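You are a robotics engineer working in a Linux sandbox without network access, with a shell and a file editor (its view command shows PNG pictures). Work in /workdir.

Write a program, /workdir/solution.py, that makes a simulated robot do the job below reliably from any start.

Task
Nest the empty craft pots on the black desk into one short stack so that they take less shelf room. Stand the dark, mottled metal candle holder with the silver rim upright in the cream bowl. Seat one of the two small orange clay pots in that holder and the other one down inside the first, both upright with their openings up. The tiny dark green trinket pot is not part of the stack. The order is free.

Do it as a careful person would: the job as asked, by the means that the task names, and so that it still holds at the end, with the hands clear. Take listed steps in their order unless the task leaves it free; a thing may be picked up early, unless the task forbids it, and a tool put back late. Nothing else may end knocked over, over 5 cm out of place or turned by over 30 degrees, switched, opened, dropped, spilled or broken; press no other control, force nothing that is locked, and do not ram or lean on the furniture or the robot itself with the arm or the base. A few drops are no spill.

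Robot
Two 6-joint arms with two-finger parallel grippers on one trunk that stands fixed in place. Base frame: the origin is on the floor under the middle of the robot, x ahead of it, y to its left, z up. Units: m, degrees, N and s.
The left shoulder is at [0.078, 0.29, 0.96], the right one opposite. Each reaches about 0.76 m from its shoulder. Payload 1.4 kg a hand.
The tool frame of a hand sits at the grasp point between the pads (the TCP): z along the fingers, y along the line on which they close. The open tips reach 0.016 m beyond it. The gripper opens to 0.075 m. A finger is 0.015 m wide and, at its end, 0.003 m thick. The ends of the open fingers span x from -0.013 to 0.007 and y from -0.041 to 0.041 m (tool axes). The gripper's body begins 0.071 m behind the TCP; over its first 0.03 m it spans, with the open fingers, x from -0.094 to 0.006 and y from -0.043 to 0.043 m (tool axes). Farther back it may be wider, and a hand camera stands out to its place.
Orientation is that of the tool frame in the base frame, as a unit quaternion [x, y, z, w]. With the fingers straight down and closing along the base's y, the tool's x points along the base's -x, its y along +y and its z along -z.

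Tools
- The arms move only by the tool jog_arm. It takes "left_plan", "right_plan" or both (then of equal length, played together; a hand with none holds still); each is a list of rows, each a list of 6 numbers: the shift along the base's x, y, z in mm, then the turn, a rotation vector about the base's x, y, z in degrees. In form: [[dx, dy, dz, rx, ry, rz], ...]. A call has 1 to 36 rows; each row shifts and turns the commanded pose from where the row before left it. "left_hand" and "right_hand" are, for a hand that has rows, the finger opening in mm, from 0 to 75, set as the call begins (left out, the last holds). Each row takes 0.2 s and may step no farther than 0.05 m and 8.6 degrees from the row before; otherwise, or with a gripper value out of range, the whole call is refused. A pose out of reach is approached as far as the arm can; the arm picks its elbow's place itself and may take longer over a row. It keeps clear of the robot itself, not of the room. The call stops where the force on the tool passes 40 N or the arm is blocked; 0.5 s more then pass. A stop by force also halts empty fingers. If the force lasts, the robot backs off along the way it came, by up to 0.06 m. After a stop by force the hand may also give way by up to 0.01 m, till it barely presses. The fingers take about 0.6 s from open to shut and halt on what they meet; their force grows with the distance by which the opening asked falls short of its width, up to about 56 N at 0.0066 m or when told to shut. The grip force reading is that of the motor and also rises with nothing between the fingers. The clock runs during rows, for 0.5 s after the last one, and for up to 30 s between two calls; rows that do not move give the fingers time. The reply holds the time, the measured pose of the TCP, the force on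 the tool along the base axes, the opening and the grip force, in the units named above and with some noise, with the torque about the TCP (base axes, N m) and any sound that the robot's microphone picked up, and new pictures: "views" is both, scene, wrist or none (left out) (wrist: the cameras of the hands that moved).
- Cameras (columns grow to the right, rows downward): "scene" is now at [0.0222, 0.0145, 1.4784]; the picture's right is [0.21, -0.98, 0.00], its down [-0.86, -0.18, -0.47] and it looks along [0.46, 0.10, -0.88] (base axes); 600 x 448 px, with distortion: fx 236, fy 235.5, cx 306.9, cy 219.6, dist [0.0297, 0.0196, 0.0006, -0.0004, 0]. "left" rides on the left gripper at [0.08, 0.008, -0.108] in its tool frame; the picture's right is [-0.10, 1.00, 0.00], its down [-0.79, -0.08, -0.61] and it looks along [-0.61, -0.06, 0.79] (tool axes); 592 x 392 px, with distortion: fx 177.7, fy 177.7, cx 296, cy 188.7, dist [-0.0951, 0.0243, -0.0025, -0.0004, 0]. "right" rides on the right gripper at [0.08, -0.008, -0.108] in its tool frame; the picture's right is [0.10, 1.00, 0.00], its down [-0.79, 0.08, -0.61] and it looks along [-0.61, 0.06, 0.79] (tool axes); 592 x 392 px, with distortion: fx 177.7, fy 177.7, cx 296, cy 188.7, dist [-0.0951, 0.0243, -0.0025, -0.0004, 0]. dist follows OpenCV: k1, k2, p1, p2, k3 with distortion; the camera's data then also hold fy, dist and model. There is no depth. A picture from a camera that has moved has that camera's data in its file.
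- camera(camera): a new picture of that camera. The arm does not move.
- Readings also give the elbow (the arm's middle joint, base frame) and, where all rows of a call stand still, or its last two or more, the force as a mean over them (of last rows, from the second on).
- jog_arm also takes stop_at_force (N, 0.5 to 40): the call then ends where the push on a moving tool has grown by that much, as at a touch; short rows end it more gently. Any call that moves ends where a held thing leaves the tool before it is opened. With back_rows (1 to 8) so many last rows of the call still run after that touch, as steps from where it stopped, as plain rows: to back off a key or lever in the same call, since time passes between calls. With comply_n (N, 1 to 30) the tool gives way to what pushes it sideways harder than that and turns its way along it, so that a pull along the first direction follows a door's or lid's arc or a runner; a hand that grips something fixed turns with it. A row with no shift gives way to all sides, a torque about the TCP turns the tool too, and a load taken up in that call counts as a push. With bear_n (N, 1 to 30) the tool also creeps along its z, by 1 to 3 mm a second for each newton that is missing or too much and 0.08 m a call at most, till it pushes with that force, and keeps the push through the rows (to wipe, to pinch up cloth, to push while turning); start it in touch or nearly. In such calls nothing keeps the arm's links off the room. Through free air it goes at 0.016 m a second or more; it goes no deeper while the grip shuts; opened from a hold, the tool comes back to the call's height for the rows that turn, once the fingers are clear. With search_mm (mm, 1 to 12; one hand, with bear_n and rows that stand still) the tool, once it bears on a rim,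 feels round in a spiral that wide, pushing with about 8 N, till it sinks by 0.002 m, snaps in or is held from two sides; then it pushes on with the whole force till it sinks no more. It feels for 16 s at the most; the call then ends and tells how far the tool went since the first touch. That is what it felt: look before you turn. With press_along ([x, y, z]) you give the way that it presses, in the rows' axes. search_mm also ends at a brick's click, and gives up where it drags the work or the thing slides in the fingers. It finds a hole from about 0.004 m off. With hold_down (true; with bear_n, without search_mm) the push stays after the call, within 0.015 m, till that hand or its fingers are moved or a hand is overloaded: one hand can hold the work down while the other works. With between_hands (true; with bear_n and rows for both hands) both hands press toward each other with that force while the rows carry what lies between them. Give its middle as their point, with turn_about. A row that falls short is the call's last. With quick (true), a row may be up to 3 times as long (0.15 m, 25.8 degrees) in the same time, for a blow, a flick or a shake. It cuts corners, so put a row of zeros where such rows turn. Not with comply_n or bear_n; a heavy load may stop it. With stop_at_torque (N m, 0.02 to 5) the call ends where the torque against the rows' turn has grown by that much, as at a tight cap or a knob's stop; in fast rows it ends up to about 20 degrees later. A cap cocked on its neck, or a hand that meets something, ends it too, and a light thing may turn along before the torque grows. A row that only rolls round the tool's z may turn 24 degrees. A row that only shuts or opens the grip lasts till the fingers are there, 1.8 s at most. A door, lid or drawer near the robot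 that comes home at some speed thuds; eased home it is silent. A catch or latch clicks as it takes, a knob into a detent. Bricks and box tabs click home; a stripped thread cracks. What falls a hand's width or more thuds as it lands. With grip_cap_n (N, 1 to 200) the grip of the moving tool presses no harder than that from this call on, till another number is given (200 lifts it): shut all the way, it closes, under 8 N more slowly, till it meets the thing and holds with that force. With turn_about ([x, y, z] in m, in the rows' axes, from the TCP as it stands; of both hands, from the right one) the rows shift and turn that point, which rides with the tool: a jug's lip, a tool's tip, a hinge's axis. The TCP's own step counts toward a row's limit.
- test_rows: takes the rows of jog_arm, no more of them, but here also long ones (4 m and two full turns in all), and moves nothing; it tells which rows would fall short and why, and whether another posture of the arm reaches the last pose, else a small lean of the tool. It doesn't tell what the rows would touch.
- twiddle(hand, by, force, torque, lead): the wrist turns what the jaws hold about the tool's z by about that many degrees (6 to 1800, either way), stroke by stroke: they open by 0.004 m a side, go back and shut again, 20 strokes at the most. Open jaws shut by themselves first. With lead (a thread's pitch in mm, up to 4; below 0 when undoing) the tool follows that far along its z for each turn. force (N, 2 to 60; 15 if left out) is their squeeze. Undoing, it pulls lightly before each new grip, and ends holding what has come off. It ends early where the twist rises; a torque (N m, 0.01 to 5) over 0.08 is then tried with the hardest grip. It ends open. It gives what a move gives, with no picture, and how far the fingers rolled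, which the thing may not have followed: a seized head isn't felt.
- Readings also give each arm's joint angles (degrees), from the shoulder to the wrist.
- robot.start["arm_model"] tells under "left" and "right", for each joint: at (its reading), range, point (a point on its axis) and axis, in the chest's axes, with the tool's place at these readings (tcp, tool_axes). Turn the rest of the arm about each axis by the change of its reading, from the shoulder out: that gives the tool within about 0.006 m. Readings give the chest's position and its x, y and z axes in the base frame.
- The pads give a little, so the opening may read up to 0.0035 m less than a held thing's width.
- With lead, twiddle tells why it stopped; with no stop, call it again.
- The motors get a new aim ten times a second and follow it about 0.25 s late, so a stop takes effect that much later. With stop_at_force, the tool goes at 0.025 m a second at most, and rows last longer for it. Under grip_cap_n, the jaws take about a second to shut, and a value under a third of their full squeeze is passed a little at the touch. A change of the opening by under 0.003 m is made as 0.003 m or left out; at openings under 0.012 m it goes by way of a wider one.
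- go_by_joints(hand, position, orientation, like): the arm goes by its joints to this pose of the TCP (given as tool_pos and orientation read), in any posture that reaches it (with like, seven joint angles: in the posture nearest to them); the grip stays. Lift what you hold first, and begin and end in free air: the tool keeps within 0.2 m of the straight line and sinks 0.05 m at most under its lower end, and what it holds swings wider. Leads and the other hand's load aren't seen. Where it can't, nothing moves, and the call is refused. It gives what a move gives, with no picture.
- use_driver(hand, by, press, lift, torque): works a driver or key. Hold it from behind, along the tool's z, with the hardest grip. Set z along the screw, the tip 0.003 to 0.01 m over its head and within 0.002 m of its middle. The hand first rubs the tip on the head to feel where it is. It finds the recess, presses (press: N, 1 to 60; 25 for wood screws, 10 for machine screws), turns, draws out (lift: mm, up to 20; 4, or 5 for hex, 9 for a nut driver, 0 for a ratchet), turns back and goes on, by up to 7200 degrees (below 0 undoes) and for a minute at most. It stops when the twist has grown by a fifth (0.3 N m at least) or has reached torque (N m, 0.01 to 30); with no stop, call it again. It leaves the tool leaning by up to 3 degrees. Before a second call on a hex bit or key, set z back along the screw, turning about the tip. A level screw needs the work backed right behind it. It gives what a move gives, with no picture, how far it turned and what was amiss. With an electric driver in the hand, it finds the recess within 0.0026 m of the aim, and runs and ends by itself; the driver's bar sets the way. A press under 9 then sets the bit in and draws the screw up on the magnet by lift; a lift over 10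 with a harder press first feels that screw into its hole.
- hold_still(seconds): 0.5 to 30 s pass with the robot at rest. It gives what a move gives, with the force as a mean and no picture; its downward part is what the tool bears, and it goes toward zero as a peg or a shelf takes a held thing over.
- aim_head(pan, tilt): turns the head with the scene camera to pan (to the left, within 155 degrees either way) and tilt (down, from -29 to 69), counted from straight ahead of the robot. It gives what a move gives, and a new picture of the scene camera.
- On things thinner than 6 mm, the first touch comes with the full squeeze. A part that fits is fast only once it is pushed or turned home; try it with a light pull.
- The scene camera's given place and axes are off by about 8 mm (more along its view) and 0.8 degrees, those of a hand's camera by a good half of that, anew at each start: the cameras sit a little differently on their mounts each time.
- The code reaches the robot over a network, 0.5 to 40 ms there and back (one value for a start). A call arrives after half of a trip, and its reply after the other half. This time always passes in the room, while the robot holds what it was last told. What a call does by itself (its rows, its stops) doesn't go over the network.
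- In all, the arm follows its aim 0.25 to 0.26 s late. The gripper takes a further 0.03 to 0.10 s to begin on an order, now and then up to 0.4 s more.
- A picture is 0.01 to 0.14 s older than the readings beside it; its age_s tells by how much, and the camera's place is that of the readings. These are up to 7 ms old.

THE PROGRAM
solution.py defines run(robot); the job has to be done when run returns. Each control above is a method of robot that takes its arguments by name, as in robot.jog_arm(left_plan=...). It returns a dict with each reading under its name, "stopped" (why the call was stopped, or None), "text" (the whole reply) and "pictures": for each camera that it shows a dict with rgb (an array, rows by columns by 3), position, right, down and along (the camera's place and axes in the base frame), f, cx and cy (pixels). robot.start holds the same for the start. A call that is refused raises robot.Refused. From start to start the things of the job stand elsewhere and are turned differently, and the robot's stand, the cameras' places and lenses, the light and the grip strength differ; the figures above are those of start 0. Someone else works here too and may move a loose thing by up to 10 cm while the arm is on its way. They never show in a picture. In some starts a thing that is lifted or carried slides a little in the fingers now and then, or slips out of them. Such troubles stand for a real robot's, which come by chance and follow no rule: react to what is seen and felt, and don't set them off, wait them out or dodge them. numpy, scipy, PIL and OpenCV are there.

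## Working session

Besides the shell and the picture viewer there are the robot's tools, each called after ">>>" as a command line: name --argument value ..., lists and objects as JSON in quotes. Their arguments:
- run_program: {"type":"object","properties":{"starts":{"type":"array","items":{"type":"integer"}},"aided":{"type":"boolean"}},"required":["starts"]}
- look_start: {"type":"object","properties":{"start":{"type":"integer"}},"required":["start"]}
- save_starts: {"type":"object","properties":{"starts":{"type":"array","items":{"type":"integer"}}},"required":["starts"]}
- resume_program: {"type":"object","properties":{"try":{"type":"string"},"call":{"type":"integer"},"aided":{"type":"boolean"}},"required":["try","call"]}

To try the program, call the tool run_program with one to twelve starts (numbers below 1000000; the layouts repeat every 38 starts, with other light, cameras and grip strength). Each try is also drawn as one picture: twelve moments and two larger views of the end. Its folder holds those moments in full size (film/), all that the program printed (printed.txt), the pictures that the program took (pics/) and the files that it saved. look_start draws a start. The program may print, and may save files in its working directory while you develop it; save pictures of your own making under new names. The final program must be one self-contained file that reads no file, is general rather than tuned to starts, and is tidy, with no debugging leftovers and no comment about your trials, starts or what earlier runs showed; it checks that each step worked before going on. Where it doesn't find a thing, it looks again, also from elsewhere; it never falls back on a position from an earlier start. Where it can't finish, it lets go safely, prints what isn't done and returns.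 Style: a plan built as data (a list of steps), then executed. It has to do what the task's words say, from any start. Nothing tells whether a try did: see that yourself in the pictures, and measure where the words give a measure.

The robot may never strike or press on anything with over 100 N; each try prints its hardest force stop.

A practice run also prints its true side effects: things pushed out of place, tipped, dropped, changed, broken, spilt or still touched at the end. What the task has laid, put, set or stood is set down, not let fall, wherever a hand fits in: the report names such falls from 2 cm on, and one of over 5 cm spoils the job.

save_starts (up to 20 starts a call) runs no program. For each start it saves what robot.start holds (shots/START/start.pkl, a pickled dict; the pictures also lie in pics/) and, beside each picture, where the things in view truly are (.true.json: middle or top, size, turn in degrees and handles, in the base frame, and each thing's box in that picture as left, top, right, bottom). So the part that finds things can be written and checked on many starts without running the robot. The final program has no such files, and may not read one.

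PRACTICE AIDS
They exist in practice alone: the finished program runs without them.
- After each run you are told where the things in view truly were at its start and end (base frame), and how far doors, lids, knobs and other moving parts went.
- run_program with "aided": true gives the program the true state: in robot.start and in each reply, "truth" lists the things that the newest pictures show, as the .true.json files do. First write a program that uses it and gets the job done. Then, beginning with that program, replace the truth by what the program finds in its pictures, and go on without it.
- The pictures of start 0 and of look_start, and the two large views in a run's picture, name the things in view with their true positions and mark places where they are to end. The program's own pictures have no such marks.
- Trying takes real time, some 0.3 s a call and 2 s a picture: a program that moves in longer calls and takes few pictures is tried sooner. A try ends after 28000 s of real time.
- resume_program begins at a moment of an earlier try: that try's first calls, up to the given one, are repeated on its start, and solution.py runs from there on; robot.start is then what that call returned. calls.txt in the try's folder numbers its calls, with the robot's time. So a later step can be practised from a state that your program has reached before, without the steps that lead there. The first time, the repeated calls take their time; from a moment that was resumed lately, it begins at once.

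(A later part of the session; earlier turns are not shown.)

```bash
cd /workdir && cat src/b_hand.py src/c_plan.py
```

```text
# -------------------------------------------------------------------- hands

TIP = 0.016
FINGER_Z = (-0.060, -0.026, -0.018, -0.010, -0.002, 0.006, 0.014)
FINGER_THICK = (0.027, 0.0134, 0.0099, 0.0071, 0.0058, 0.0043, 0.0029)
HAND_DOUBT = np.r_[0.012, 0.012, 0.006, np.radians([3, 3, 3])]
LOAD_LEEWAY = leeway((0.004, 0.002, 0.004), (5, 6, 8))
LOAD_SLIDES = grid(range(-2, 3), [0], range(-2, 4), range(-2, 3), range(-3, 4), range(-3, 4))
STILL = [0.0] * 6


class Setback(Exception):
    """A step did not go as planned."""


def finger(sign, opening, margin=0.0):
    """Corners of one finger, a wedge that flares away from the camera (tool frame)."""
    corners = []
    for z, thick, back in ((TIP + margin, 0.003, 0.009), (-0.010, 0.007, 0.022), (-0.066, 0.029, 0.088)):
        corners += [[x, sign * (opening / 2 + y), z] for x in (0.007, -back) for y in (-margin, thick + margin)]
    return np.array(corners)


class Hand:
    """One arm.  Its poses are true ones in the map: the reading plus the error seen by its camera."""

    def __init__(self, robot, side):
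        self.robot, self.side = robot, side
        self.sign = 1 if side == "left" else -1
        self.reply = robot.start
        points = np.array(robot.start["arm_model"][side]["point"]) + robot.start["chest position"]
        self.base = np.r_[points[0][:2], points[1][2]]
        self.shift, self.twist, self.mount = np.zeros(3), np.eye(3), np.zeros(3)
        self.doubt = np.diag(HAND_DOUBT ** 2)
        self.goal = self.seen_from = self.reading()
        self.load = self.held = self.planned = None

    def reading(self):
        return (np.array(self.reply[f"{self.side}_tool_pos"], float),
                Rotation.from_quat(self.reply[f"{self.side}_orientation"]).as_matrix())

    @property
    def pos(self):
        return self.reading()[0] + self.shift

    @property
    def rot(self):
        return self.reading()[1] @ self.twist

    @property
    def opening(self):
        return self.reply[f"{self.side}_opening"]

    def bearing(self, point):
        return np.degrees(np.arctan2(point[1] - self.base[1], point[0] - self.base[0]))

    def reaches(self, pos, rot, spare=0.008):
        """Whether the arm gets to this pose with some room left in every joint."""
        pos, rot = pos - self.shift, rot @ self.twist.T
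        wrist = pos - rot @ [0.0446, 0, 0.1663]
        out = heading(self.bearing(wrist))
        pitch = np.arctan2(rot[2, 2], rot[:, 2] @ out)
        pitch -= 2 * np.pi * (pitch > np.pi / 2)
        ahead = apart(wrist, self.base) - 0.074 * np.cos(pitch) - 0.020
        above = wrist[2] - 0.074 * np.sin(pitch) - self.base[2]
        upper, lower, stretch = 0.264, 0.2522, np.hypot(ahead, above)
        if ahead < 0.05 or not 0.16 < stretch < upper + lower - spare:
            return False
        bend = np.arccos((stretch ** 2 - upper ** 2 - lower ** 2) / (2 * upper * lower))
        rise = np.arctan2(above, ahead) + np.arctan2(lower * np.sin(bend), upper + lower * np.cos(bend))
        wrist_pitch = np.degrees(rise - bend - pitch) - 13.8
        rolled = angle(rot[:, 0], np.sin(pitch) * out - np.cos(pitch) * UP)
        return abs(wrist_pitch) < 85 - 400 * spare and rolled < 114 and abs(rot[:, 2] @ np.cross(UP, out)) < 0.9

    # -- moving

    def jog(self, rows, **options):
        if "opening" in options:
            options[f"{self.side}_hand"] = float(np.clip(options.pop("opening") * 1000, 0, 75))
        self.reply = self.robot.jog_arm(**{f"{self.side}_plan": rows}, **options)
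        if self.reply["stopped"] or "out of reach" in self.reply["text"]:
            self.goal = self.reading()
        if self.reply["stopped"]:
            raise Setback(f"the {self.side} arm stopped: {self.reply['stopped']}")

    def go(self, pos, rot, pace=0.025, **options):
        """Swing round the shoulder to a pose, by at most pace metres a row."""
        ends = (self.goal, (pos - self.shift, rot @ self.twist.T))
        polar = np.array([[apart(p, self.base), self.bearing(p), p[2]] for p, _ in ends])
        first, last = (turn(-UP * np.radians(b)) @ r for (_, r), b in zip(ends, polar[:, 1]))
        spin = rotvec(last @ first.T)
        slewed = np.radians(abs(polar[1, 1] - polar[0, 1]))
        way = np.hypot(np.linalg.norm((polar[1] - polar[0])[::2]), slewed * polar[:, 0].max())
        count = int(max(way, 0.25 * (np.linalg.norm(spin) + slewed)) / pace) + 1
        shares = np.linspace(0, 1, count + 1)
        if count > 3:
            shares = np.r_[0, 0.3, np.arange(1, count), count - 0.3, count] / count
        poses = []
        for share in shares:
            radius, bearing, z = polar[0] + share * (polar[1] - polar[0])
            poses.append((np.r_[(self.base + radius * heading(bearing))[:2], z],
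                          turn(UP * np.radians(bearing)) @ turn(share * spin) @ first))
        rows = [self.row(a, b) for a, b in zip(poses, poses[1:])] + [STILL]
        self.goal = ends[1]
        for start in range(0, len(rows), 36):
            self.jog(rows[start:start + 36], **options)

    @staticmethod
    def row(a, b):
        return np.r_[(b[0] - a[0]) * 1000, np.degrees(rotvec(b[1] @ a[1].T))].tolist()

    def reach(self, pos, rot, within, pace=0.025, tries=6):
        """Go to a pose, then make up for friction and sag until it is met within so much."""
        self.go(pos, rot, pace)
        for _ in range(tries):
            miss = np.linalg.norm(pos - self.pos)
            if miss < within:
                break
            self.goal = pos - self.shift, rot @ self.twist.T
            row = np.array(self.row(self.reading(), self.goal))
            self.jog([(row * min(0.9, 0.012 / miss, 3 / max(np.linalg.norm(row[3:]), 0.1))).tolist(), STILL])

    def rise(self, height, pace=0.012):
        """Go straight up from where the hand has come to rest."""
        pos, rot = self.goal
        self.reach(np.r_[pos[:2] + self.shift[:2], self.pos[2] + height], rot @ self.twist, 0.008, pace, 3)

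    def set_fingers(self, opening, **options):
        self.jog([STILL] * 4, opening=opening, **options)

    # -- seeing

    def picture(self):
        """A fresh picture, with the camera's place given in the tool frame."""
        self.reply = self.robot.jog_arm(**{f"{self.side}_plan": [STILL]}, views="wrist")
        view = View(self.reply["pictures"][self.side])
        pos, rot = self.reading()
        view.pos, view.rot = (view.pos - pos) @ rot + self.mount, rot.T @ view.rot
        return view

    def calibrate(self):
        """Find where the camera sits from the fingers' outer edges, open and nearly shut."""
        z = np.linspace(0.013, -0.026, 16)
        shots = []
        for opening in (0.015, 0.075):
            self.set_fingers(opening)
            view = self.picture()
            view.pos -= self.mount
            for sign in (1, -1):
                y = self.opening / 2 + np.interp(z, FINGER_Z, FINGER_THICK)
                points = np.c_[np.full(len(z), 0.006), sign * y, z]
                steps = np.gradient(view.pixels(points), axis=0)
                normals = sign * steps[:, ::-1] * [1, -1] / np.linalg.norm(steps, axis=1)[:, None]
                tip = [[0.006, sign * (self.opening / 2 + 0.002), TIP]] * 3
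                shots.append((view, np.vstack([points, tip]), np.vstack([normals, [[0, -1]] * 3])))
        best = np.zeros(3)
        for step, count in ((0.001, 11), (0.00025, 6)):
            offsets = best + step * grid(*[np.arange(-count, count + 1)] * 3)
            falls = []
            for view, points, normals in shots:
                pixels = view.pixels(points - offsets[:, None])
                inner, outer = (view.sample(view.cues["dark"], pixels + k * normals) for k in (-0.9, 0.9))
                falls.append(np.tanh((inner - outer) / 0.5).mean(1))
            index = np.argmax(np.mean(falls, 0) - 150 * (offsets ** 2).sum(1))
            best = offsets[index]
        self.mount = best
        return min(fall[index] for fall in falls)

    def look(self, things, target=None, span=24):
        """Fit the things in sight, the load and the hand's own error; gives each one's quality."""
        view = self.picture()
        for sign in (1, -1):
            corners = finger(sign, self.opening, 0.002)
            view.cover(corners[:8])
            view.cover(corners[4:])
        view.cover(grid([0.008, -0.094], [-0.045, 0.045], [-0.060, -0.10]))
        eye = view.pos, view.rot

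        def follow():
            view.pos, view.rot = self.pos + self.rot @ eye[0], self.rot @ eye[1]
            self.carry(things)

        follow()
        wanted = target and target.root
        matches = {}
        for thing in things:
            central = unit(thing.middle - view.pos) @ view.rot[:, 2] > 0.62
            bystander = central and not thing.on and thing.shape is not TRINKET
            if (thing is wanted or bystander) and thing is not self.load:
                fit = spot(view, thing, without(things, thing), span)
                if (fit.quality > 0.5 and fit.share > 0.2) if thing is wanted else (fit.quality > 0.72 and fit.share > 0.6):
                    matches[thing] = fit.match
        seen = self.adjust(view, follow, things, matches, wanted)
        if self.load:
            seen[self.load] = self.check_load(view, things)
        for thing in sorted(things, key=lambda t: t.pos[2]):
            covered = any(t.on is thing and t.shape is thing.shape for t in things)
            if thing.on and thing.root is wanted and not covered:
                fit = fit_seated(view, thing, without(things, thing))
                if fit.quality > 0.55 and fit.share > 0.3:
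                    thing.move(fit.thing, things)
                    seen[thing] = fit.quality
                    if thing.on.shape is POT:
                        thing.on.pos = np.r_[thing.pos[:2], thing.on.pos[2]]
        self.last_view = view
        return seen

    def adjust(self, view, follow, things, matches, wanted):
        """Least squares over the hand's error and the places of the matched things on the desk."""
        pos, rot = self.reading()
        travel = np.linalg.norm(pos - self.seen_from[0]) + 0.3 * np.linalg.norm(rotvec(rot @ self.seen_from[1].T))
        doubt = self.doubt + np.diag((HAND_DOUBT * min(0.8, 0.1 + 2.5 * travel)) ** 2)
        shift, twist = self.shift, self.twist
        guesses = {t: replace(t) for t in matches}
        while True:
            self.shift, self.twist = shift, twist
            for thing, guess in guesses.items():
                thing.move(guess, things)
            follow()
            if not matches:
                return {}
            size = 6 + 2 * len(matches)
            prior = np.diag(np.r_[np.zeros(6), np.repeat([0.015 if t is wanted else 0.005 for t in matches], 2) ** -2.0])
            prior[:6, :6] = np.linalg.inv(doubt)
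            for round_, tolerance in enumerate((50, 20, 3, 1.5, 1, 1, 1)):
                normal = prior.copy()
                pull = prior @ np.concatenate([self.shift - shift, rotvec(self.twist @ twist.T)]
                                              + [(t.pos - guesses[t].pos)[:2] for t in matches])
                for k, thing in enumerate(matches, 3):
                    if round_ in (3, 5):
                        matches[thing] = Match.of(view, thing, without(things, thing), 2) or matches[thing]
                    world, misses, slopes = matches[thing].slopes(view, thing)
                    jacobian = np.zeros((len(misses), size))
                    jacobian[:, :6] = -np.c_[slopes, np.cross(world - self.pos, slopes) @ rot]
                    jacobian[:, 2 * k:2 * k + 2] = slopes[:, :2]
                    weighted = jacobian.T * (0.4 * matches[thing].weights / (1 + (misses / tolerance) ** 2))
                    normal += weighted @ jacobian
                    pull += weighted @ misses
                step = -np.linalg.solve(normal, pull)
                self.shift, self.twist = self.shift + step[:3], turn(step[3:6]) @ self.twist
                for k, thing in enumerate(matches, 3):
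                    thing.move(replace(thing, pos=thing.pos + np.r_[step[2 * k:2 * k + 2], 0]), things)
                follow()
            quality = {t: match.quality(view, t) for t, match in matches.items()}
            flaws = {t: 0.45 - quality[t] if t is wanted
                     else max(0.65 - quality[t], 20 * (apart(t.pos, guesses[t].pos) - 0.012)) for t in matches}
            worst = max(flaws, key=flaws.get)
            if flaws[worst] <= 0:
                self.doubt = np.linalg.inv(normal)[:6, :6]
                self.seen_from = pos, rot
                return quality
            del matches[worst]

    # -- carrying

    def hold(self, thing):
        """Note how a thing sits in the fingers."""
        self.load = thing
        self.held = replace(thing, pos=(thing.pos - self.pos) @ self.rot, axis=thing.axis @ self.rot)

    @property
    def holds(self):
        """Whether the shut fingers stand as far apart as the planned grip has them."""
        return 0.04 < self.opening < 0.06 if self.planned.opening > 0.06 else 0.001 < self.opening < 0.014

    @property
    def grip(self):
        """The planned grip as it has turned out."""
        rot = turn(swing(self.planned.rot @ self.held.axis, UP)) @ self.planned.rot
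        return replace(self.planned, pos=-rot @ self.held.pos, rot=rot)

    def carry(self, things):
        if self.load:
            self.load.move(replace(self.held, pos=self.pos + self.rot @ self.held.pos, axis=self.rot @ self.held.axis),
                           things)

    def check_load(self, view, things):
        """Follow the load as it slides between the pads or turns about them; gives the quality of its fit."""
        load, others = self.load, without(things, self.load)
        match = Match.of(view, load, others, 2)
        if match is None:
            return 0.0
        arm = load.middle - self.pos - 0.006 * self.rot[:, 2]
        modes = np.block([[self.rot, np.cross(self.rot.T, arm).T], [np.zeros((3, 3)), self.rot]]) @ LOAD_LEEWAY
        slides = LOAD_SLIDES @ modes.T
        slid = nudged(load, slides[contrasts(view, load, others, slides).argmax()])
        near, far = snap(view, load, others, modes / 2), snap(view, slid, others, modes / 2)
        best = Fit(replace(load), match, match.quality(view, load))
        for fit, gain in ((near, 0.05), (far, 0.15)):
            if fit.quality > max(best.quality + gain, 0.55) and fit.share > 0.35:
                best = fit
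        load.move(best.thing, things)
        self.hold(load)
        return best.quality


# --------------------------------------------------------------------- plan

CAMERA_BOX = grid([0.072, 0.106], [-0.026, 0.026], [-0.137, -0.103])
PALM = grid([0.006, -0.094], [-0.043, 0, 0.043], [-0.071, -0.10])
TURNS = (0, 15, -15, 30, -30, 50, -50, 75, -75)
HOVER = 0.1


@dataclass(frozen=True)
class Grip:
    """The hand's pose on an upright thing that has its foot at the origin, and the fingers' opening."""
    pos: np.ndarray
    rot: np.ndarray
    opening: float

    @classmethod
    def at(cls, point, depth, opening, tilt, roll=0.0):
        """The fingers lean forward by tilt and have this point between them, depth behind their tips."""
        rot = attitude(0, tilt, roll)
        return cls(point - rot @ [-0.001, 0, TIP - depth], rot, opening)

    def pose(self, foot, yaw):
        about = turn(UP * np.radians(yaw))
        return foot + about @ self.pos, about @ self.rot

    def leaned(self, degrees, shape):
        """The same grip with the thing tipped toward the robot on the edge of its foot."""
        tip = turn([0, -np.radians(degrees), 0])
        return replace(self, pos=tip @ self.pos + UP * shape.foot * np.sin(np.radians(degrees)), rot=tip @ self.rot)

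    def gap(self, foot, yaw, obstacles):
        """The room left between the hand and the desk or the obstacles."""
        pos, rot = self.pose(foot, yaw)
        fingers = [finger(sign, self.opening) for sign in (1, -1)]
        points = np.vstack([CAMERA_BOX, PALM, *fingers, *((f[4:8] + f[8:]) / 2 for f in fingers)]) @ rot.T + pos
        return min([points[:, 2].min() - DESK + 0.008] + [
            np.maximum(np.hypot(*(points - o.pos)[:, :2].T) - o.shape.radius, points[:, 2] - o.top[2]).min()
            for o in obstacles])


@dataclass(frozen=True)
class Way:
    """A way to move a thing: how the fingers get round it and how they then hold it.
    Where these differ, the thing tips as the fingers shut, and the hand sinks with it."""
    cost: float
    take: Grip
    hold: Grip
    sink: float = 0.0
    lean: float = 0.0

    @property
    def turns(self):
        return TURNS if self.take is self.hold else TURNS[:1]


def ways(thing, base, laden):
    """The ways to move a thing into base (None: onto the desk)."""
    shape = thing.shape
    for tilt in range(12, 63, 5):
        if shape is POT and base and base.shape is HOLDER:
            grips, easy = [Grip.at((0, side * 0.023, 0.042), 0.008, 0.02, tilt) for side in (1, -1) if tilt < 40], 28
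        elif shape is POT:
            grips, easy = [Grip.at((0, 0, 0.041), 0.012, 0.075, tilt)], 50
        else:
            shallower = 0.004 * np.sin(np.radians(tilt))
            grips, easy = [Grip.at((shallower, side * 0.039, 0.052 + shallower), 0.011, 0.014 if laden else 0.022, tilt)
                           for side in (1, -1) if shape is HOLDER], 55
        yield from (Way((tilt / easy) ** 4, grip, grip) for grip in grips)
    if base is None and not laden and shape is not POT:
        wall, height, opening, lean = (0, 0.047, 0.06, 0) if shape is HOLDER else (22, 0.038, 0.04, 8)
        for tilt, roll in grid(range(32, 63, 5), (90, -90)):
            slope = np.radians(tilt - wall)
            clear = TIP * np.sin(slope) - opening / 2 * np.cos(slope) + 0.01
            take = Grip.at((0.002 - shape.radius - max(clear, 0), 0, height), TIP, opening, tilt, roll)
            hold = Grip.at((0.003 - shape.radius, 0, shape.height), 0.018, 0.02, wall, roll)
            yield Way(1.5 + (tilt / 55) ** 4, take, hold, height - hold.leaned(tilt - wall, shape).pos[2], lean)


def stance(hand, grip, foot, obstacles, rise, spare, turns=TURNS):
    """The cost and the heading with which a hand best gets to a thing that stands at foot."""
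    best = np.inf, None
    for offset in turns:
        if abs(offset) / 100 >= best[0]:
            break
        yaw = hand.bearing(foot) + offset
        pos, rot = grip.pose(foot, yaw)
        if hand.reaches(pos, rot, spare) and hand.reaches(pos + UP * rise, rot, spare / 2):
            gap = grip.gap(foot, yaw, obstacles)
            cost = abs(offset) / 100 + (max(0.022 - gap, 0) / 0.012) ** 2
            if gap > 0.003 and cost < best[0]:
                best = cost, yaw
    return best


@dataclass
class Step:
    """Take a thing and seat it in base, or stand it at a spot on the desk."""
    thing: Thing
    base: Thing = None
    spot: np.ndarray = None
    hand: Hand = None
    way: Way = None

    def __str__(self):
        return f"{self.thing.name} " + (f"into the {self.base.name}" if self.base else "to a handier place")


def obstacles(things, *besides):
    roots = [t.root for t in besides if t]
    return [t for t in things if t.root not in roots]


def equip(step, hands, world):
    """Choose a step's hand and way.  world maps each thing to its state at that time, and is moved on."""
    things, thing, base = list(world.values()), world[step.thing], world.get(step.base)
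    goal = base.seat if base else step.spot
    lowest = np.inf
    riders = [t for t in things if t.rides(thing)]
    for way in ways(thing, base, bool(riders)):
        for hand in hands:
            total = 1 + way.cost
            if riders:
                outward = way.take.pose(np.zeros(3), hand.bearing(thing.pos))[0] * [1, 1, 0]
                total += 0.2 + 20 * unit(outward) @ (riders[-1].top - thing.top)
            if total < lowest:
                total += stance(hand, way.take, thing.pos, obstacles(things, thing), HOVER, 0.012, way.turns)[0]
            if total < lowest:
                grip = way.hold.leaned(way.lean, thing.shape)
                total += stance(hand, grip, goal, obstacles(things, thing, base), 0.06, 0.012, way.turns)[0]
            if total < lowest:
                lowest, step.hand, step.way = total, hand, way
    thing.move(replace(thing, pos=goal, axis=UP), things)
    thing.on = base
    return lowest


def rehearse(steps, hands, things, limit):
    """The cost of a list of steps, played through on a copy of the things."""
    world = {t: replace(t) for t in things}
    for copy in world.values():
        copy.on = world.get(copy.on)
    total = 0.0
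    for step in steps:
        total += equip(step, hands, world)
        if total >= limit:
            return np.inf
    return total
```

```bash
cd /workdir && cat src/d_job.py src/z_debug.py
```

```text
# ---------------------------------------------------------------------- job

HEAD_POSES = ((0, 52), (20, 45), (-20, 45), (0, 64))
FINGER_CHECKS = ((0.36, 0.27, -30, 42), (0.36, 0.27, -35, 8), (0.36, 0.33, 5, 55), (0.3, 0.42, 25, 20))
ROUNDS = 10


class Job:
    def __init__(self, robot):
        self.robot = robot
        self.hands = [Hand(robot, side) for side in ("left", "right")]
        self.bowl, self.holder = Thing("bowl", BOWL, None), Thing("holder", HOLDER, None)
        self.pots = [Thing("pot", POT, None), Thing("pot", POT, None)]
        self.things, self.spots = [], None

    # -- mapping

    def park(self, hand):
        if hand.pos[2] < 0.87:
            hand.rise(0.885 - hand.pos[2])
        pos = np.array([0.27, 0.47 * hand.sign, 1.02])
        if np.linalg.norm(pos - hand.pos) > 0.04:
            hand.go(pos, attitude(25 * hand.sign, 25), 0.035)

    def prepare(self, hand):
        """Learn where the hand's camera sits, against a background that shows the fingers well."""
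        results = []
        for x, y, yaw, tilt in FINGER_CHECKS:
            hand.go(np.array([x, y * hand.sign, 1.0]), attitude(yaw * hand.sign, tilt), 0.035)
            results.append((hand.calibrate(), hand.mount))
            if results[-1][0] > 0.5:
                break
        hand.mount = max(results, key=lambda result: result[0])[1]
        self.park(hand)

    def survey(self):
        """Find all that stands on the desk, with the arms out of the way, and what is in the holder."""
        nested = None
        for pan, tilt in HEAD_POSES:
            view = View(self.robot.aim_head(pan=pan, tilt=tilt)["pictures"]["scene"])
            loose = self.locate(view)
            if loose is None:
                continue
            if len(loose) < 2 and nested is None:
                nested = self.inspect(2 - len(loose))
            if len(loose) + (nested or 0) >= 2:
                if self.spots is None:
                    self.spots = self.desk_spots(view)
                return
        raise Setback("not all things of the stack are to be seen")

    def locate(self, view):
        """Update the map from the head's picture; gives the pots on the desk, or None without bowl or holder."""
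        for thing in (self.bowl, self.holder):
            def likelihood(found):
                moved = 1 if thing.pos is None else apart(found[0].pos, thing.pos)
                return found[1] + 0.15 * (moved < 0.14) + 0.15 * (moved < 0.03)

            best = max(scan(view, thing.shape)[:6], key=likelihood)
            if likelihood(best) < 0.72:
                return None
            thing.pos, thing.axis = best[0].pos, UP
        self.holder.on = self.bowl if apart(self.holder.pos, self.bowl.pos) < 0.05 else None
        if self.holder.on:
            self.holder.pos = self.bowl.seat
        view.cover(self.holder.points(np.vstack([ring(HOLDER.radius, h) for h in (0, 0.08)])))
        loose = [t for t, score in scan(view, POT, [self.holder])[:2] if score > 0.62]
        self.nest(2 - len(loose))
        for pot, found in zip(self.pots[::-1], loose):
            pot.pos, pot.axis = found.pos, UP
        stack = [self.bowl, self.holder] + self.pots
        self.things = stack + [replace(t, name="trinket") for t, score in scan(view, TRINKET, stack)[:3] if score > 0.8]
        return loose

    def nest(self, count):
        """Take it that so many pots sit in the holder."""
        for index, (pot, base) in enumerate(zip(self.pots, [self.holder] + self.pots)):
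            pot.on = base if index < count else None
            if pot.on:
                pot.pos, pot.axis = base.seat, base.axis

    def inspect(self, count):
        """Look into the holder from near by; gives count if so many pots sit well in it, else 0."""
        holder = self.holder
        hand = min(self.hands, key=lambda h: apart(holder.pos, h.base))
        yaw = hand.bearing(holder.pos)
        poses = [(holder.top + UP * 0.08 - back * heading(yaw), attitude(yaw, tilt))
                 for back, tilt in grid((0.02, 0.05, 0.08, 0.12), (15, 25, 35, 45))]
        hand.go(*next((pose for pose in poses if hand.reaches(*pose)), poses[-1]), 0.035, opening=0.02)
        self.see(hand, holder, 36)
        seen = self.see(hand, holder, 10)
        self.park(hand)
        return count if self.pots[count - 1] in seen else 0

    def desk_spots(self, view):
        """Places with bare desk all round: there the picture is as grey as it is beside the things."""
        soft = cv2.GaussianBlur(view.rgb, (0, 0), 1.5)
        warmth = (soft[..., 0] - soft[..., 2]) / (soft[..., 0] + soft[..., 2] + 10)
        beside = np.vstack([t.pos + ring(t.shape.radius + 0.04, 0) for t in [self.bowl, self.holder] + self.pots])
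        grey = np.median(view.sample(warmth, view.pixels(beside)))
        spots = grid(np.arange(0.38, 0.72, 0.02), np.arange(-0.34, 0.35, 0.02), [DESK])
        disc = np.vstack([ring(r, 0) for r in (0.02, 0.04, 0.055, 0.07)])
        return spots[(view.sample(warmth, view.pixels(spots[:, None] + disc)) < grey + 0.05).mean(1) > 0.98]

    def free(self, spots, thing, room):
        others = obstacles(self.things, thing)
        return [s for s in spots if all(apart(s, o.pos) > thing.shape.radius + o.shape.radius + room for o in others)]

    # -- planning

    def plan(self):
        """The cheapest list of steps from the present state.  The pots go into the holder while
        it stands on the desk, because the bowl may be too far away to reach down into it there."""
        bowl, holder = self.bowl, self.holder
        nested = sorted((p for p in self.pots if p.on), key=lambda p: p.pos[2])
        loose = [p for p in self.pots if not p.on]
        stages = []
        for spot_ in sorted(self.free(self.spots, holder, 0.04),
                            key=lambda s: max(apart(s, hand.base) for hand in self.hands)):
            if len(stages) < 8 and all(apart(spot_, other) > 0.05 for other in stages):
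                stages.append(spot_)
        nearest = min(self.hands, key=lambda hand: apart(bowl.pos, hand.base))
        nearer = self.free([bowl.pos - 0.03 * heading(nearest.bearing(bowl.pos))], bowl, -0.05)
        best, lowest = None, np.inf
        for fetch in [None] + nearer:
            for stage in [None] + stages:
                for order in (loose, loose[::-1])[:max(len(loose), 1)]:
                    steps = [] if stage is None else [Step(holder, spot=stage)]
                    steps += [Step(pot, base) for pot, base in zip(order, ([holder] + nested)[-1:] + order)]
                    steps += [] if fetch is None else [Step(bowl, spot=fetch)]
                    steps += [] if holder.on and stage is None else [Step(holder, bowl)]
                    cost = rehearse(steps, self.hands, self.things, lowest)
                    if cost < lowest:
                        best, lowest = steps, cost
        if best is None:
            raise Setback("no arm can get at everything")
        return best

    # -- doing

    def see(self, hand, thing, span):
        """Look at a thing, and more widely if it is not found at once."""
        for width in (span, span + 16):
            seen = hand.look(self.things, thing, width)
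            if hand.load and not hand.holds:
                raise Setback(f"the {hand.load.name} has slipped out of the fingers")
            if not thing or thing.root in seen:
                return seen
        raise Setback(f"the {thing.root.name} is not where it was")

    def take(self, step):
        hand, thing, way = step.hand, step.thing, step.way
        yaw = stance(hand, way.take, thing.pos, obstacles(self.things, thing), HOVER, 0.006, way.turns)[1]
        if yaw is None:
            raise Setback(f"the {thing.name} cannot be reached")
        round_pots = 0.005 * np.sign(way.take.pos[1]) * any(t.on is thing for t in self.things)

        def pose(lift, aside=0.0, back=0.0):
            pos, rot = way.take.pose(np.zeros(3), yaw)
            pos = pos + aside * heading(yaw + 90) - back * rot[:, 2] * [1, 1, 0]
            lean = turn(swing(UP, thing.axis))
            return thing.pos + lean @ pos + UP * lift, lean @ rot

        def off():
            return (pose(0)[0] - hand.pos) @ hand.rot

        hand.go(*pose(HOVER, back=0.05), 0.035, opening=way.take.opening)
        self.see(hand, thing, 36)
        for _ in range(3):
            hand.reach(*pose(0.05, round_pots), 0.002, 0.015)
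            self.see(hand, thing, 14)
            if round_pots:
                hand.reach(*pose(0.028, round_pots), 0.002, 0.01, 2)
            hand.reach(*pose(0.025), 0.0015, 0.01)
            hand.reach(*pose(0), 0.0015, 0.01, 2)
            self.see(hand, thing, 12)
            if np.linalg.norm(off()) < 0.008:
                break
            hand.rise(0.05)
        else:
            raise Setback(f"the fingers do not get round the {thing.name}")
        hand.reach(*pose(0), 0.002, 0.01, 2)
        slack = off() * [1, 0, 1]
        if way.sink:
            hand.set_fingers(0.4 * way.take.opening)
            hand.go(*pose(-way.sink), 0.006, opening=0.012)
        hand.jog([STILL] * 7, opening=0, grip_cap_n=40 if thing.shape is POT else 200)
        hand.planned = way.hold
        if not hand.holds:
            raise Setback(f"the fingers did not shut on the {thing.name}")
        thing.on, hand.load = None, thing
        hand.held = replace(thing, pos=slack - way.hold.pos @ way.hold.rot, axis=UP @ way.hold.rot)
        hand.carry(self.things)

    def approach(self, hand, goal, base):
        """The cost, the heading and the least lean with which the load can be stood at goal."""
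        shape, around = hand.load.shape, obstacles(self.things, hand.load, base)
        for lean in (0, 3, 6, 9, 12):
            cost, yaw = stance(hand, hand.grip.leaned(lean, shape), goal, around, 0.06, 0.006,
                               TURNS[:1] if shape is BOWL else TURNS)
            if yaw is not None:
                return cost + lean, yaw, lean
        return np.inf, None, None

    def set_down(self, step):
        hand, thing, base = step.hand, step.thing, step.base

        def seat():
            return base.seat if base else step.spot

        def pose(lift):
            pos, rot = hand.grip.leaned(lean, thing.shape).pose(seat() + UP * lift, yaw)
            room_for_finger = 0.002 * unit((seat() - pos) * [1, 1, 0]) * (thing.shape is POT and hand.opening < 0.02)
            return pos + room_for_finger, rot

        over = max(t.top[2] for t in obstacles(self.things, thing)) + 0.02
        hand.rise(max(over - thing.pos[2], 0.01))
        self.see(hand, None, 20)
        _, yaw, lean = self.approach(hand, seat(), base)
        if yaw is None:
            raise Setback(f"the place for the {thing.name} cannot be reached")
        hand.go(*pose(over - seat()[2]), 0.02)
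        self.see(hand, base, 28)
        if base and base.root.top[2] - seat()[2] > 0.04:
            hand.reach(*pose(base.root.top[2] - seat()[2] + 0.008), 0.003, 0.012)
        for _ in range(3):
            hand.reach(*pose(0.034), 0.002, 0.012)
            self.see(hand, base, 12)
            hand.reach(*pose(0.027), 0.0012 if base else 0.003, 0.01)
            hand.go(*pose(-0.002), 0.006)
            for extra in np.arange(0.005, 0.012 if base else 0.021, 0.003):
                height = hand.pos[2]
                hand.go(*pose(-extra), 0.006)
                if height - hand.pos[2] < 0.0008:
                    break
            hand.go(*pose(0), 0.006)
            self.see(hand, base, 8)
            if thing.pos[2] - seat()[2] < 0.012:
                break
            hand.rise(0.015)
        else:
            raise Setback(f"the {thing.name} does not go down")
        hand.set_fingers(hand.opening + 0.01)
        hand.load, thing.on = None, base
        thing.move(replace(thing, pos=np.r_[thing.pos[:2], seat()[2]], axis=UP), self.things)
        hand.rise(0.075, 0.008)

    def check(self, step):
        seen = self.see(step.hand, step.thing, 14)
        if step.thing not in seen:
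            raise Setback(f"the {step.thing.name} is not seen in its place")

    def execute(self, steps):
        for step, following in zip(steps, steps[1:] + [None]):
            rehearse([step], [step.hand], self.things, np.inf)
            self.take(step)
            self.set_down(step)
            self.check(step)
            if not following or following.hand is not step.hand:
                self.park(step.hand)

    def put_away(self, hand):
        """Stand the load on the desk, as far as may be from all else, which may have been moved."""
        others = obstacles(self.things, hand.load)

        def cost(spot_):
            room = min(apart(spot_, o.pos) - o.shape.radius - hand.load.shape.radius for o in others)
            return self.approach(hand, spot_, None)[0] + apart(spot_, hand.load.pos) + 30 * max(0.12 - room, 0)

        self.set_down(Step(hand.load, spot=min(self.free(self.spots, hand.load, 0.02), key=cost), hand=hand))

    def recover(self):
        """Get both hands empty and out of the way."""
        for hand in self.hands:
            if hand.load and hand.holds:
                self.put_away(hand)
            hand.load = None
            if hand.opening < 0.011:
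                hand.set_fingers(0.014)
            self.park(hand)


def run(robot):
    job = Job(robot)
    for hand in job.hands:
        job.prepare(hand)
    for _ in range(4):
        try:
            job.recover()
            job.survey()
            job.execute(job.plan())
            print("Done")
            return
        except Setback as setback:
            print("Setback:", setback)


# ---- development hooks (not part of the final program)
import pickle as _pickle
import time as _time
np.set_printoptions(precision=1, suppress=True, linewidth=200)
_run, _look, _looks, _log, _lines = run, Hand.look, [], [], []
_NAMES = {POT: "small clay pot", HOLDER: "votive holder", BOWL: "sorting bowl"}
_print = print


def _note(*a):
    _lines.append(" ".join(map(str, a)))


def print(*a):
    _note(*a)
    _print(*a)


class _Robot:
    def __init__(self, robot):
        self._r, self.start, self.Refused, self.n = robot, robot.start, robot.Refused, 0

    def __getattr__(self, name):
        def call(**k):
            reply = getattr(self._r, name)(**k)
            self.n += 1
            extra = [l for l in reply["text"].split("\n") if not l.startswith(("t:", "left_", "right_", "chest", "head", "left joints", "right joints", "truth"))]
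            if reply.get("stopped"):
                print(f"  !! call {self.n} t={reply.get('t')}", extra)
            elif extra:
                _note(f"  !! call {self.n} t={reply.get('t')}", extra)
            _log.append((name, k, reply))
            return reply
        return call


def _pack(things):
    return [(t.name, t.pos.copy(), t.axis.copy(), things.index(t.on) if t.on else None) for t in things]


def _debug_look(self, things, target=None, span=24):
    state = dict(side=self.side, shift=self.shift, twist=self.twist, mount=self.mount, doubt=self.doubt, seen_from=self.seen_from,
                 load=things.index(self.load) if self.load else None, held=self.held and (self.held.pos, self.held.axis),
                 planned=self.planned and (self.planned.pos, self.planned.rot, self.planned.opening), things=_pack(things), target=things.index(target) if target else None, span=span, call=len(_log))
    seen = _look(self, things, target, span)
    view = self.last_view
    im = cv2.resize((255 * (view.rgb / 255) ** 0.75).astype(np.uint8), None, fx=2, fy=2, interpolation=cv2.INTER_CUBIC)
    line = f"L{len(_looks):02d} c{self.robot.n} {self.side[0]} z={self.pos[2]:.3f} o={self.opening * 1000:.1f} miss={np.round((self.goal[0] - self.reading()[0]) * 1000).astype(int)} sh={np.round(self.shift * 1000).astype(int)} tw={np.degrees(rotvec(self.twist))}"
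    for t in things:
        held = self.load and t.root is self.load
        points = view.outline(t, without(things, t)).points
        for u in view.pixels(t.points(points)) if len(points) else ():
            cv2.circle(im, tuple(int(round(c * 2 + 0.5)) for c in u), 1, (0, 255, 255) if held else (0, 255, 0) if t in seen else (255, 0, 0), -1)
        if held and t is self.load or target is not None and t.root is target.root:
            line += f" | {t.name}{'*' if held else ''} q{seen.get(t, 0):.2f} {np.round((t.pos - [0, 0, DESK]) * 1000).astype(int)} {angle(t.axis, UP):.0f}d"
            T = [x for x in self.reply.get("truth", []) if x["name"] == _NAMES.get(t.shape)]
            if T:
                x = min(T, key=lambda x: np.linalg.norm((x["centre"] - t.middle) * [1, 1, 2]))
                line += f" e{np.round((t.middle - x['centre']) * 1000).astype(int)} {x['tilt']}d"
    _note(line + f" n{len(seen)}")
    cv2.putText(im, f"L{len(_looks):02d}", (360, 20), 0, 0.6, (255, 255, 0), 2)
    cv2.imwrite(f"look{len(_looks):02d}.jpg", im[:560, :, ::-1])
    _looks.append(state)
    return seen


Hand.look = _debug_look
_plan, _take, _calibrate = Job.plan, Job.take, Hand.calibrate


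def _debug_plan(self):
    t = _time.process_time()
    _note("map", [(x.name, np.round(x.pos * 1000).astype(int).tolist(), x.on and x.on.name) for x in self.things])
    steps = _plan(self)
    print(f"plan {_time.process_time() - t:.0f}s:", "; ".join(f"{s.thing.name}>{s.base.name if s.base else np.round(s.spot[:2] * 100).astype(int)} {s.hand.side[0]}{angle(s.way.take.rot[:, 2], -UP):.0f}{'N' if s.way.sink else ''}" for s in steps))
    return steps


def _debug_take(self, step):
    _note("==", step, step.hand.side, np.round(step.way.take.pos * 1000))
    return _take(self, step)


def _debug_calibrate(self):
    score = _calibrate(self)
    _note(f"calibrate {self.side} {score:.2f}", self.mount * 1000)
    return score


Job.plan, Job.take, Hand.calibrate = _debug_plan, _debug_take, _debug_calibrate


def run(robot):
    try:
        r = _Robot(robot)
        _run(r)
        x = r.aim_head(pan=0, tilt=52)
        print("end tilts", [(t["name"][-6:], t["tilt"]) for t in x.get("truth", []) if "trinket" not in t["name"]])
        x = r.jog_arm(left_plan=[STILL] * 7, right_plan=[STILL] * 7, left_hand=0, right_hand=0)
        _note("empty", x["left_opening"], x["right_opening"])
    finally:
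        open("notes.txt", "w").write("\n".join(_lines) + "\n")
        _pickle.dump((robot.start, _log), open("log.pkl", "wb"))
        _pickle.dump(_looks, open("looks.pkl", "wb"))
```

```bash
cd /workdir && ls runs | tail -15 && cut -c1-260 runs/010_start0/notes.txt
```

```text
009_start30
009_start33
009_start6
010_start0
010_start1
010_start10
010_start11
010_start12
010_start2
010_start3
010_start4
010_start5
010_start7
010_start8
010_start9
calibrate left 0.91 [-0.8  4.   1. ]
calibrate right 0.82 [-2.5  4.5  1.5]
map [('bowl', [560, 195, 740], None), ('holder', [695, -55, 740], None), ('pot', [390, 345, 740], None), ('pot', [560, -25, 740], None), ('trinket', [450, 455, 740], None), ('trinket', [485, 205, 740], None), ('trinket', [685, -335, 740], None)]
plan 1s: holder>[42  6] r52; pot>holder l12; pot>pot r27; holder>bowl l12
== holder to a handier place right [-1. 39. 57.]
L00 c15 r z=0.882 o=22.2 miss=[ 1  3 -6] sh=[ 20  -2 -22] tw=[1.8 5.9 1.3] | holder q0.97 [681 -50   0] 0d e[16  6  0] 0d n2
L01 c18 r z=0.846 o=22.2 miss=[-1  1 -1] sh=[ 21  -2 -24] tw=[2.3 5.9 1.4] | holder q0.93 [679 -48   0] 0d e[14  8  0] 0d n2
L02 c27 r z=0.798 o=22.2 miss=[ 1 -1 -1] sh=[ 20   2 -25] tw=[2.3 6.2 1.9] | holder q0.86 [678 -46   0] 0d e[13 10  0] 0d n2
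L03 c35 r z=0.862 o=2.7 miss=[1 1 3] sh=[ 20  -2 -25] tw=[2.1 6.2 1.4] | holder* q0.69 [677 -47  67] 2d e[14  5  4] 4d n2
L04 c37 r z=0.871 o=2.0 miss=[-3  0 -5] sh=[ 19  -2 -26] tw=[ 2.7  7.  -0.1] | holder* q0.90 [430  63  71] 6d e[ 6 14  1] 8d n2
L05 c41 r z=0.842 o=2.0 miss=[ 0  0 -1] sh=[ 24  -6 -22] tw=[ 2.   6.5 -1.3] | holder* q0.90 [426  57  39] 1d e[14 11  2] 1d n3
L06 c47 r z=0.806 o=2.0 miss=[-2 -5 -3] sh=[ 24  -6 -22] tw=[ 2.3  6.5 -1.3] | holder* q0.83 [423  65   3] 1d e[12 13  2] 2d n2
L07 c51 r z=0.880 o=12.0 miss=[ 0 -1  0] sh=[ 27  -7 -23] tw=[ 2.2  6.3 -1.2] | holder q0.94 [427  63   0] 0d e[15 10  0] 0d n3
== pot into the holder left [-3. 23. 50.]
L08 c54 l z=0.900 o=19.8 miss=[4 2 0] sh=[10 13 10] tw=[-2.3 -1.  -0.4] | pot q0.90 [390 342   0] 0d e[12  9  0] 0d n3
L09 c57 l z=0.839 o=19.8 miss=[0 0 1] sh=[ 9 11 10] tw=[-3.2 -1.5 -0.3] | pot q0.94 [392 341   0] 0d e[14  8  0] 0d n2
L10 c61 l z=0.791 o=19.8 miss=[-1  1  0] sh=[ 9 11 11] tw=[-3.2 -1.7 -0.3] | pot q0.98 [394 341   0] 0d e[16  8  0] 0d n1
L11 c66 l z=0.871 o=7.5 miss=[1 0 1] sh=[ 9 13 10] tw=[-2.4 -1.  -0.1] | pot* q0.75 [393 343  82] 2d e[13  9  1] 9d n3
  !! call 67 t=107.8 ['stopped in row 11 (left hand): the held thing left the tool; the commanded pose is now the measured one']
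Setback: the left arm stopped: stopped in row 11 (left hand): the held thing left the tool; the commanded pose is now the measured one
map [('bowl', [560, 195, 740], None), ('holder', [430, 55, 740], None), ('pot', [425, 310, 740], None), ('pot', [560, -25, 740], None), ('trinket', [450, 455, 740], None), ('trinket', [485, 205, 740], None), ('trinket', [685, -335, 740], None)]
plan 1s: pot>holder l12; pot>pot r17; holder>bowl l12
== pot into the holder left [-3. 23. 50.]
L12 c72 l z=0.890 o=20.0 miss=[ 2 -1 -2] sh=[15 16  8] tw=[-2.  -1.8  0.4] | pot q0.00 [425 310   0] 0d e[6 7 3] 82d n3
L13 c73 l z=0.888 o=20.0 miss=[ 2 -1 -2] sh=[15 16  7] tw=[-1.7 -1.9  0.4] | pot q0.00 [425 310   0] 0d e[6 7 3] 82d n3
Setback: the pot is not where it was
map [('bowl', [560, 195, 740], None), ('holder', [430, 55, 740], None), ('pot', [425, 310, 740], None), ('pot', [560, -25, 740], None), ('trinket', [450, 455, 740], None), ('trinket', [485, 200, 740], None), ('trinket', [675, -330, 740], None)]
plan 1s: pot>holder l12; pot>pot r17; holder>bowl l12
== pot into the holder left [-3. 23. 50.]
L14 c77 l z=0.891 o=20.0 miss=[ 3  0 -2] sh=[17 16  6] tw=[-1.6 -2.1  0.7] | pot q0.00 [425 310   0] 0d e[6 7 3] 82d n3
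L15 c78 l z=0.890 o=20.0 miss=[ 3  0 -2] sh=[17 17  6] tw=[-1.4 -2.2  0.7] | pot q0.00 [425 310   0] 0d e[6 7 3] 82d n3
Setback: the pot is not where it was
map [('bowl', [560, 195, 740], None), ('holder', [430, 55, 740], None), ('pot', [425, 310, 740], None), ('pot', [560, -25, 740], None), ('trinket', [450, 455, 740], None), ('trinket', [485, 200, 740], None), ('trinket', [685, -335, 740], None)]
plan 1s: pot>holder l12; pot>pot r17; holder>bowl l12
== pot into the holder left [-3. 23. 50.]
L16 c82 l z=0.891 o=20.0 miss=[ 4  0 -1] sh=[18 17  6] tw=[-1.4 -2.3  0.8] | pot q0.00 [425 310   0] 0d e[6 7 3] 82d n3
L17 c83 l z=0.890 o=20.0 miss=[ 4  0 -1] sh=[18 17  5] tw=[-1.3 -2.4  0.8] | pot q0.00 [425 310   0] 0d e[6 7 3] 82d n3
Setback: the pot is not where it was
end tilts [('holder', 0), ('g bowl', 0), ('ay pot', 0), ('ay pot', 82)]
empty 0.0 0.0
```

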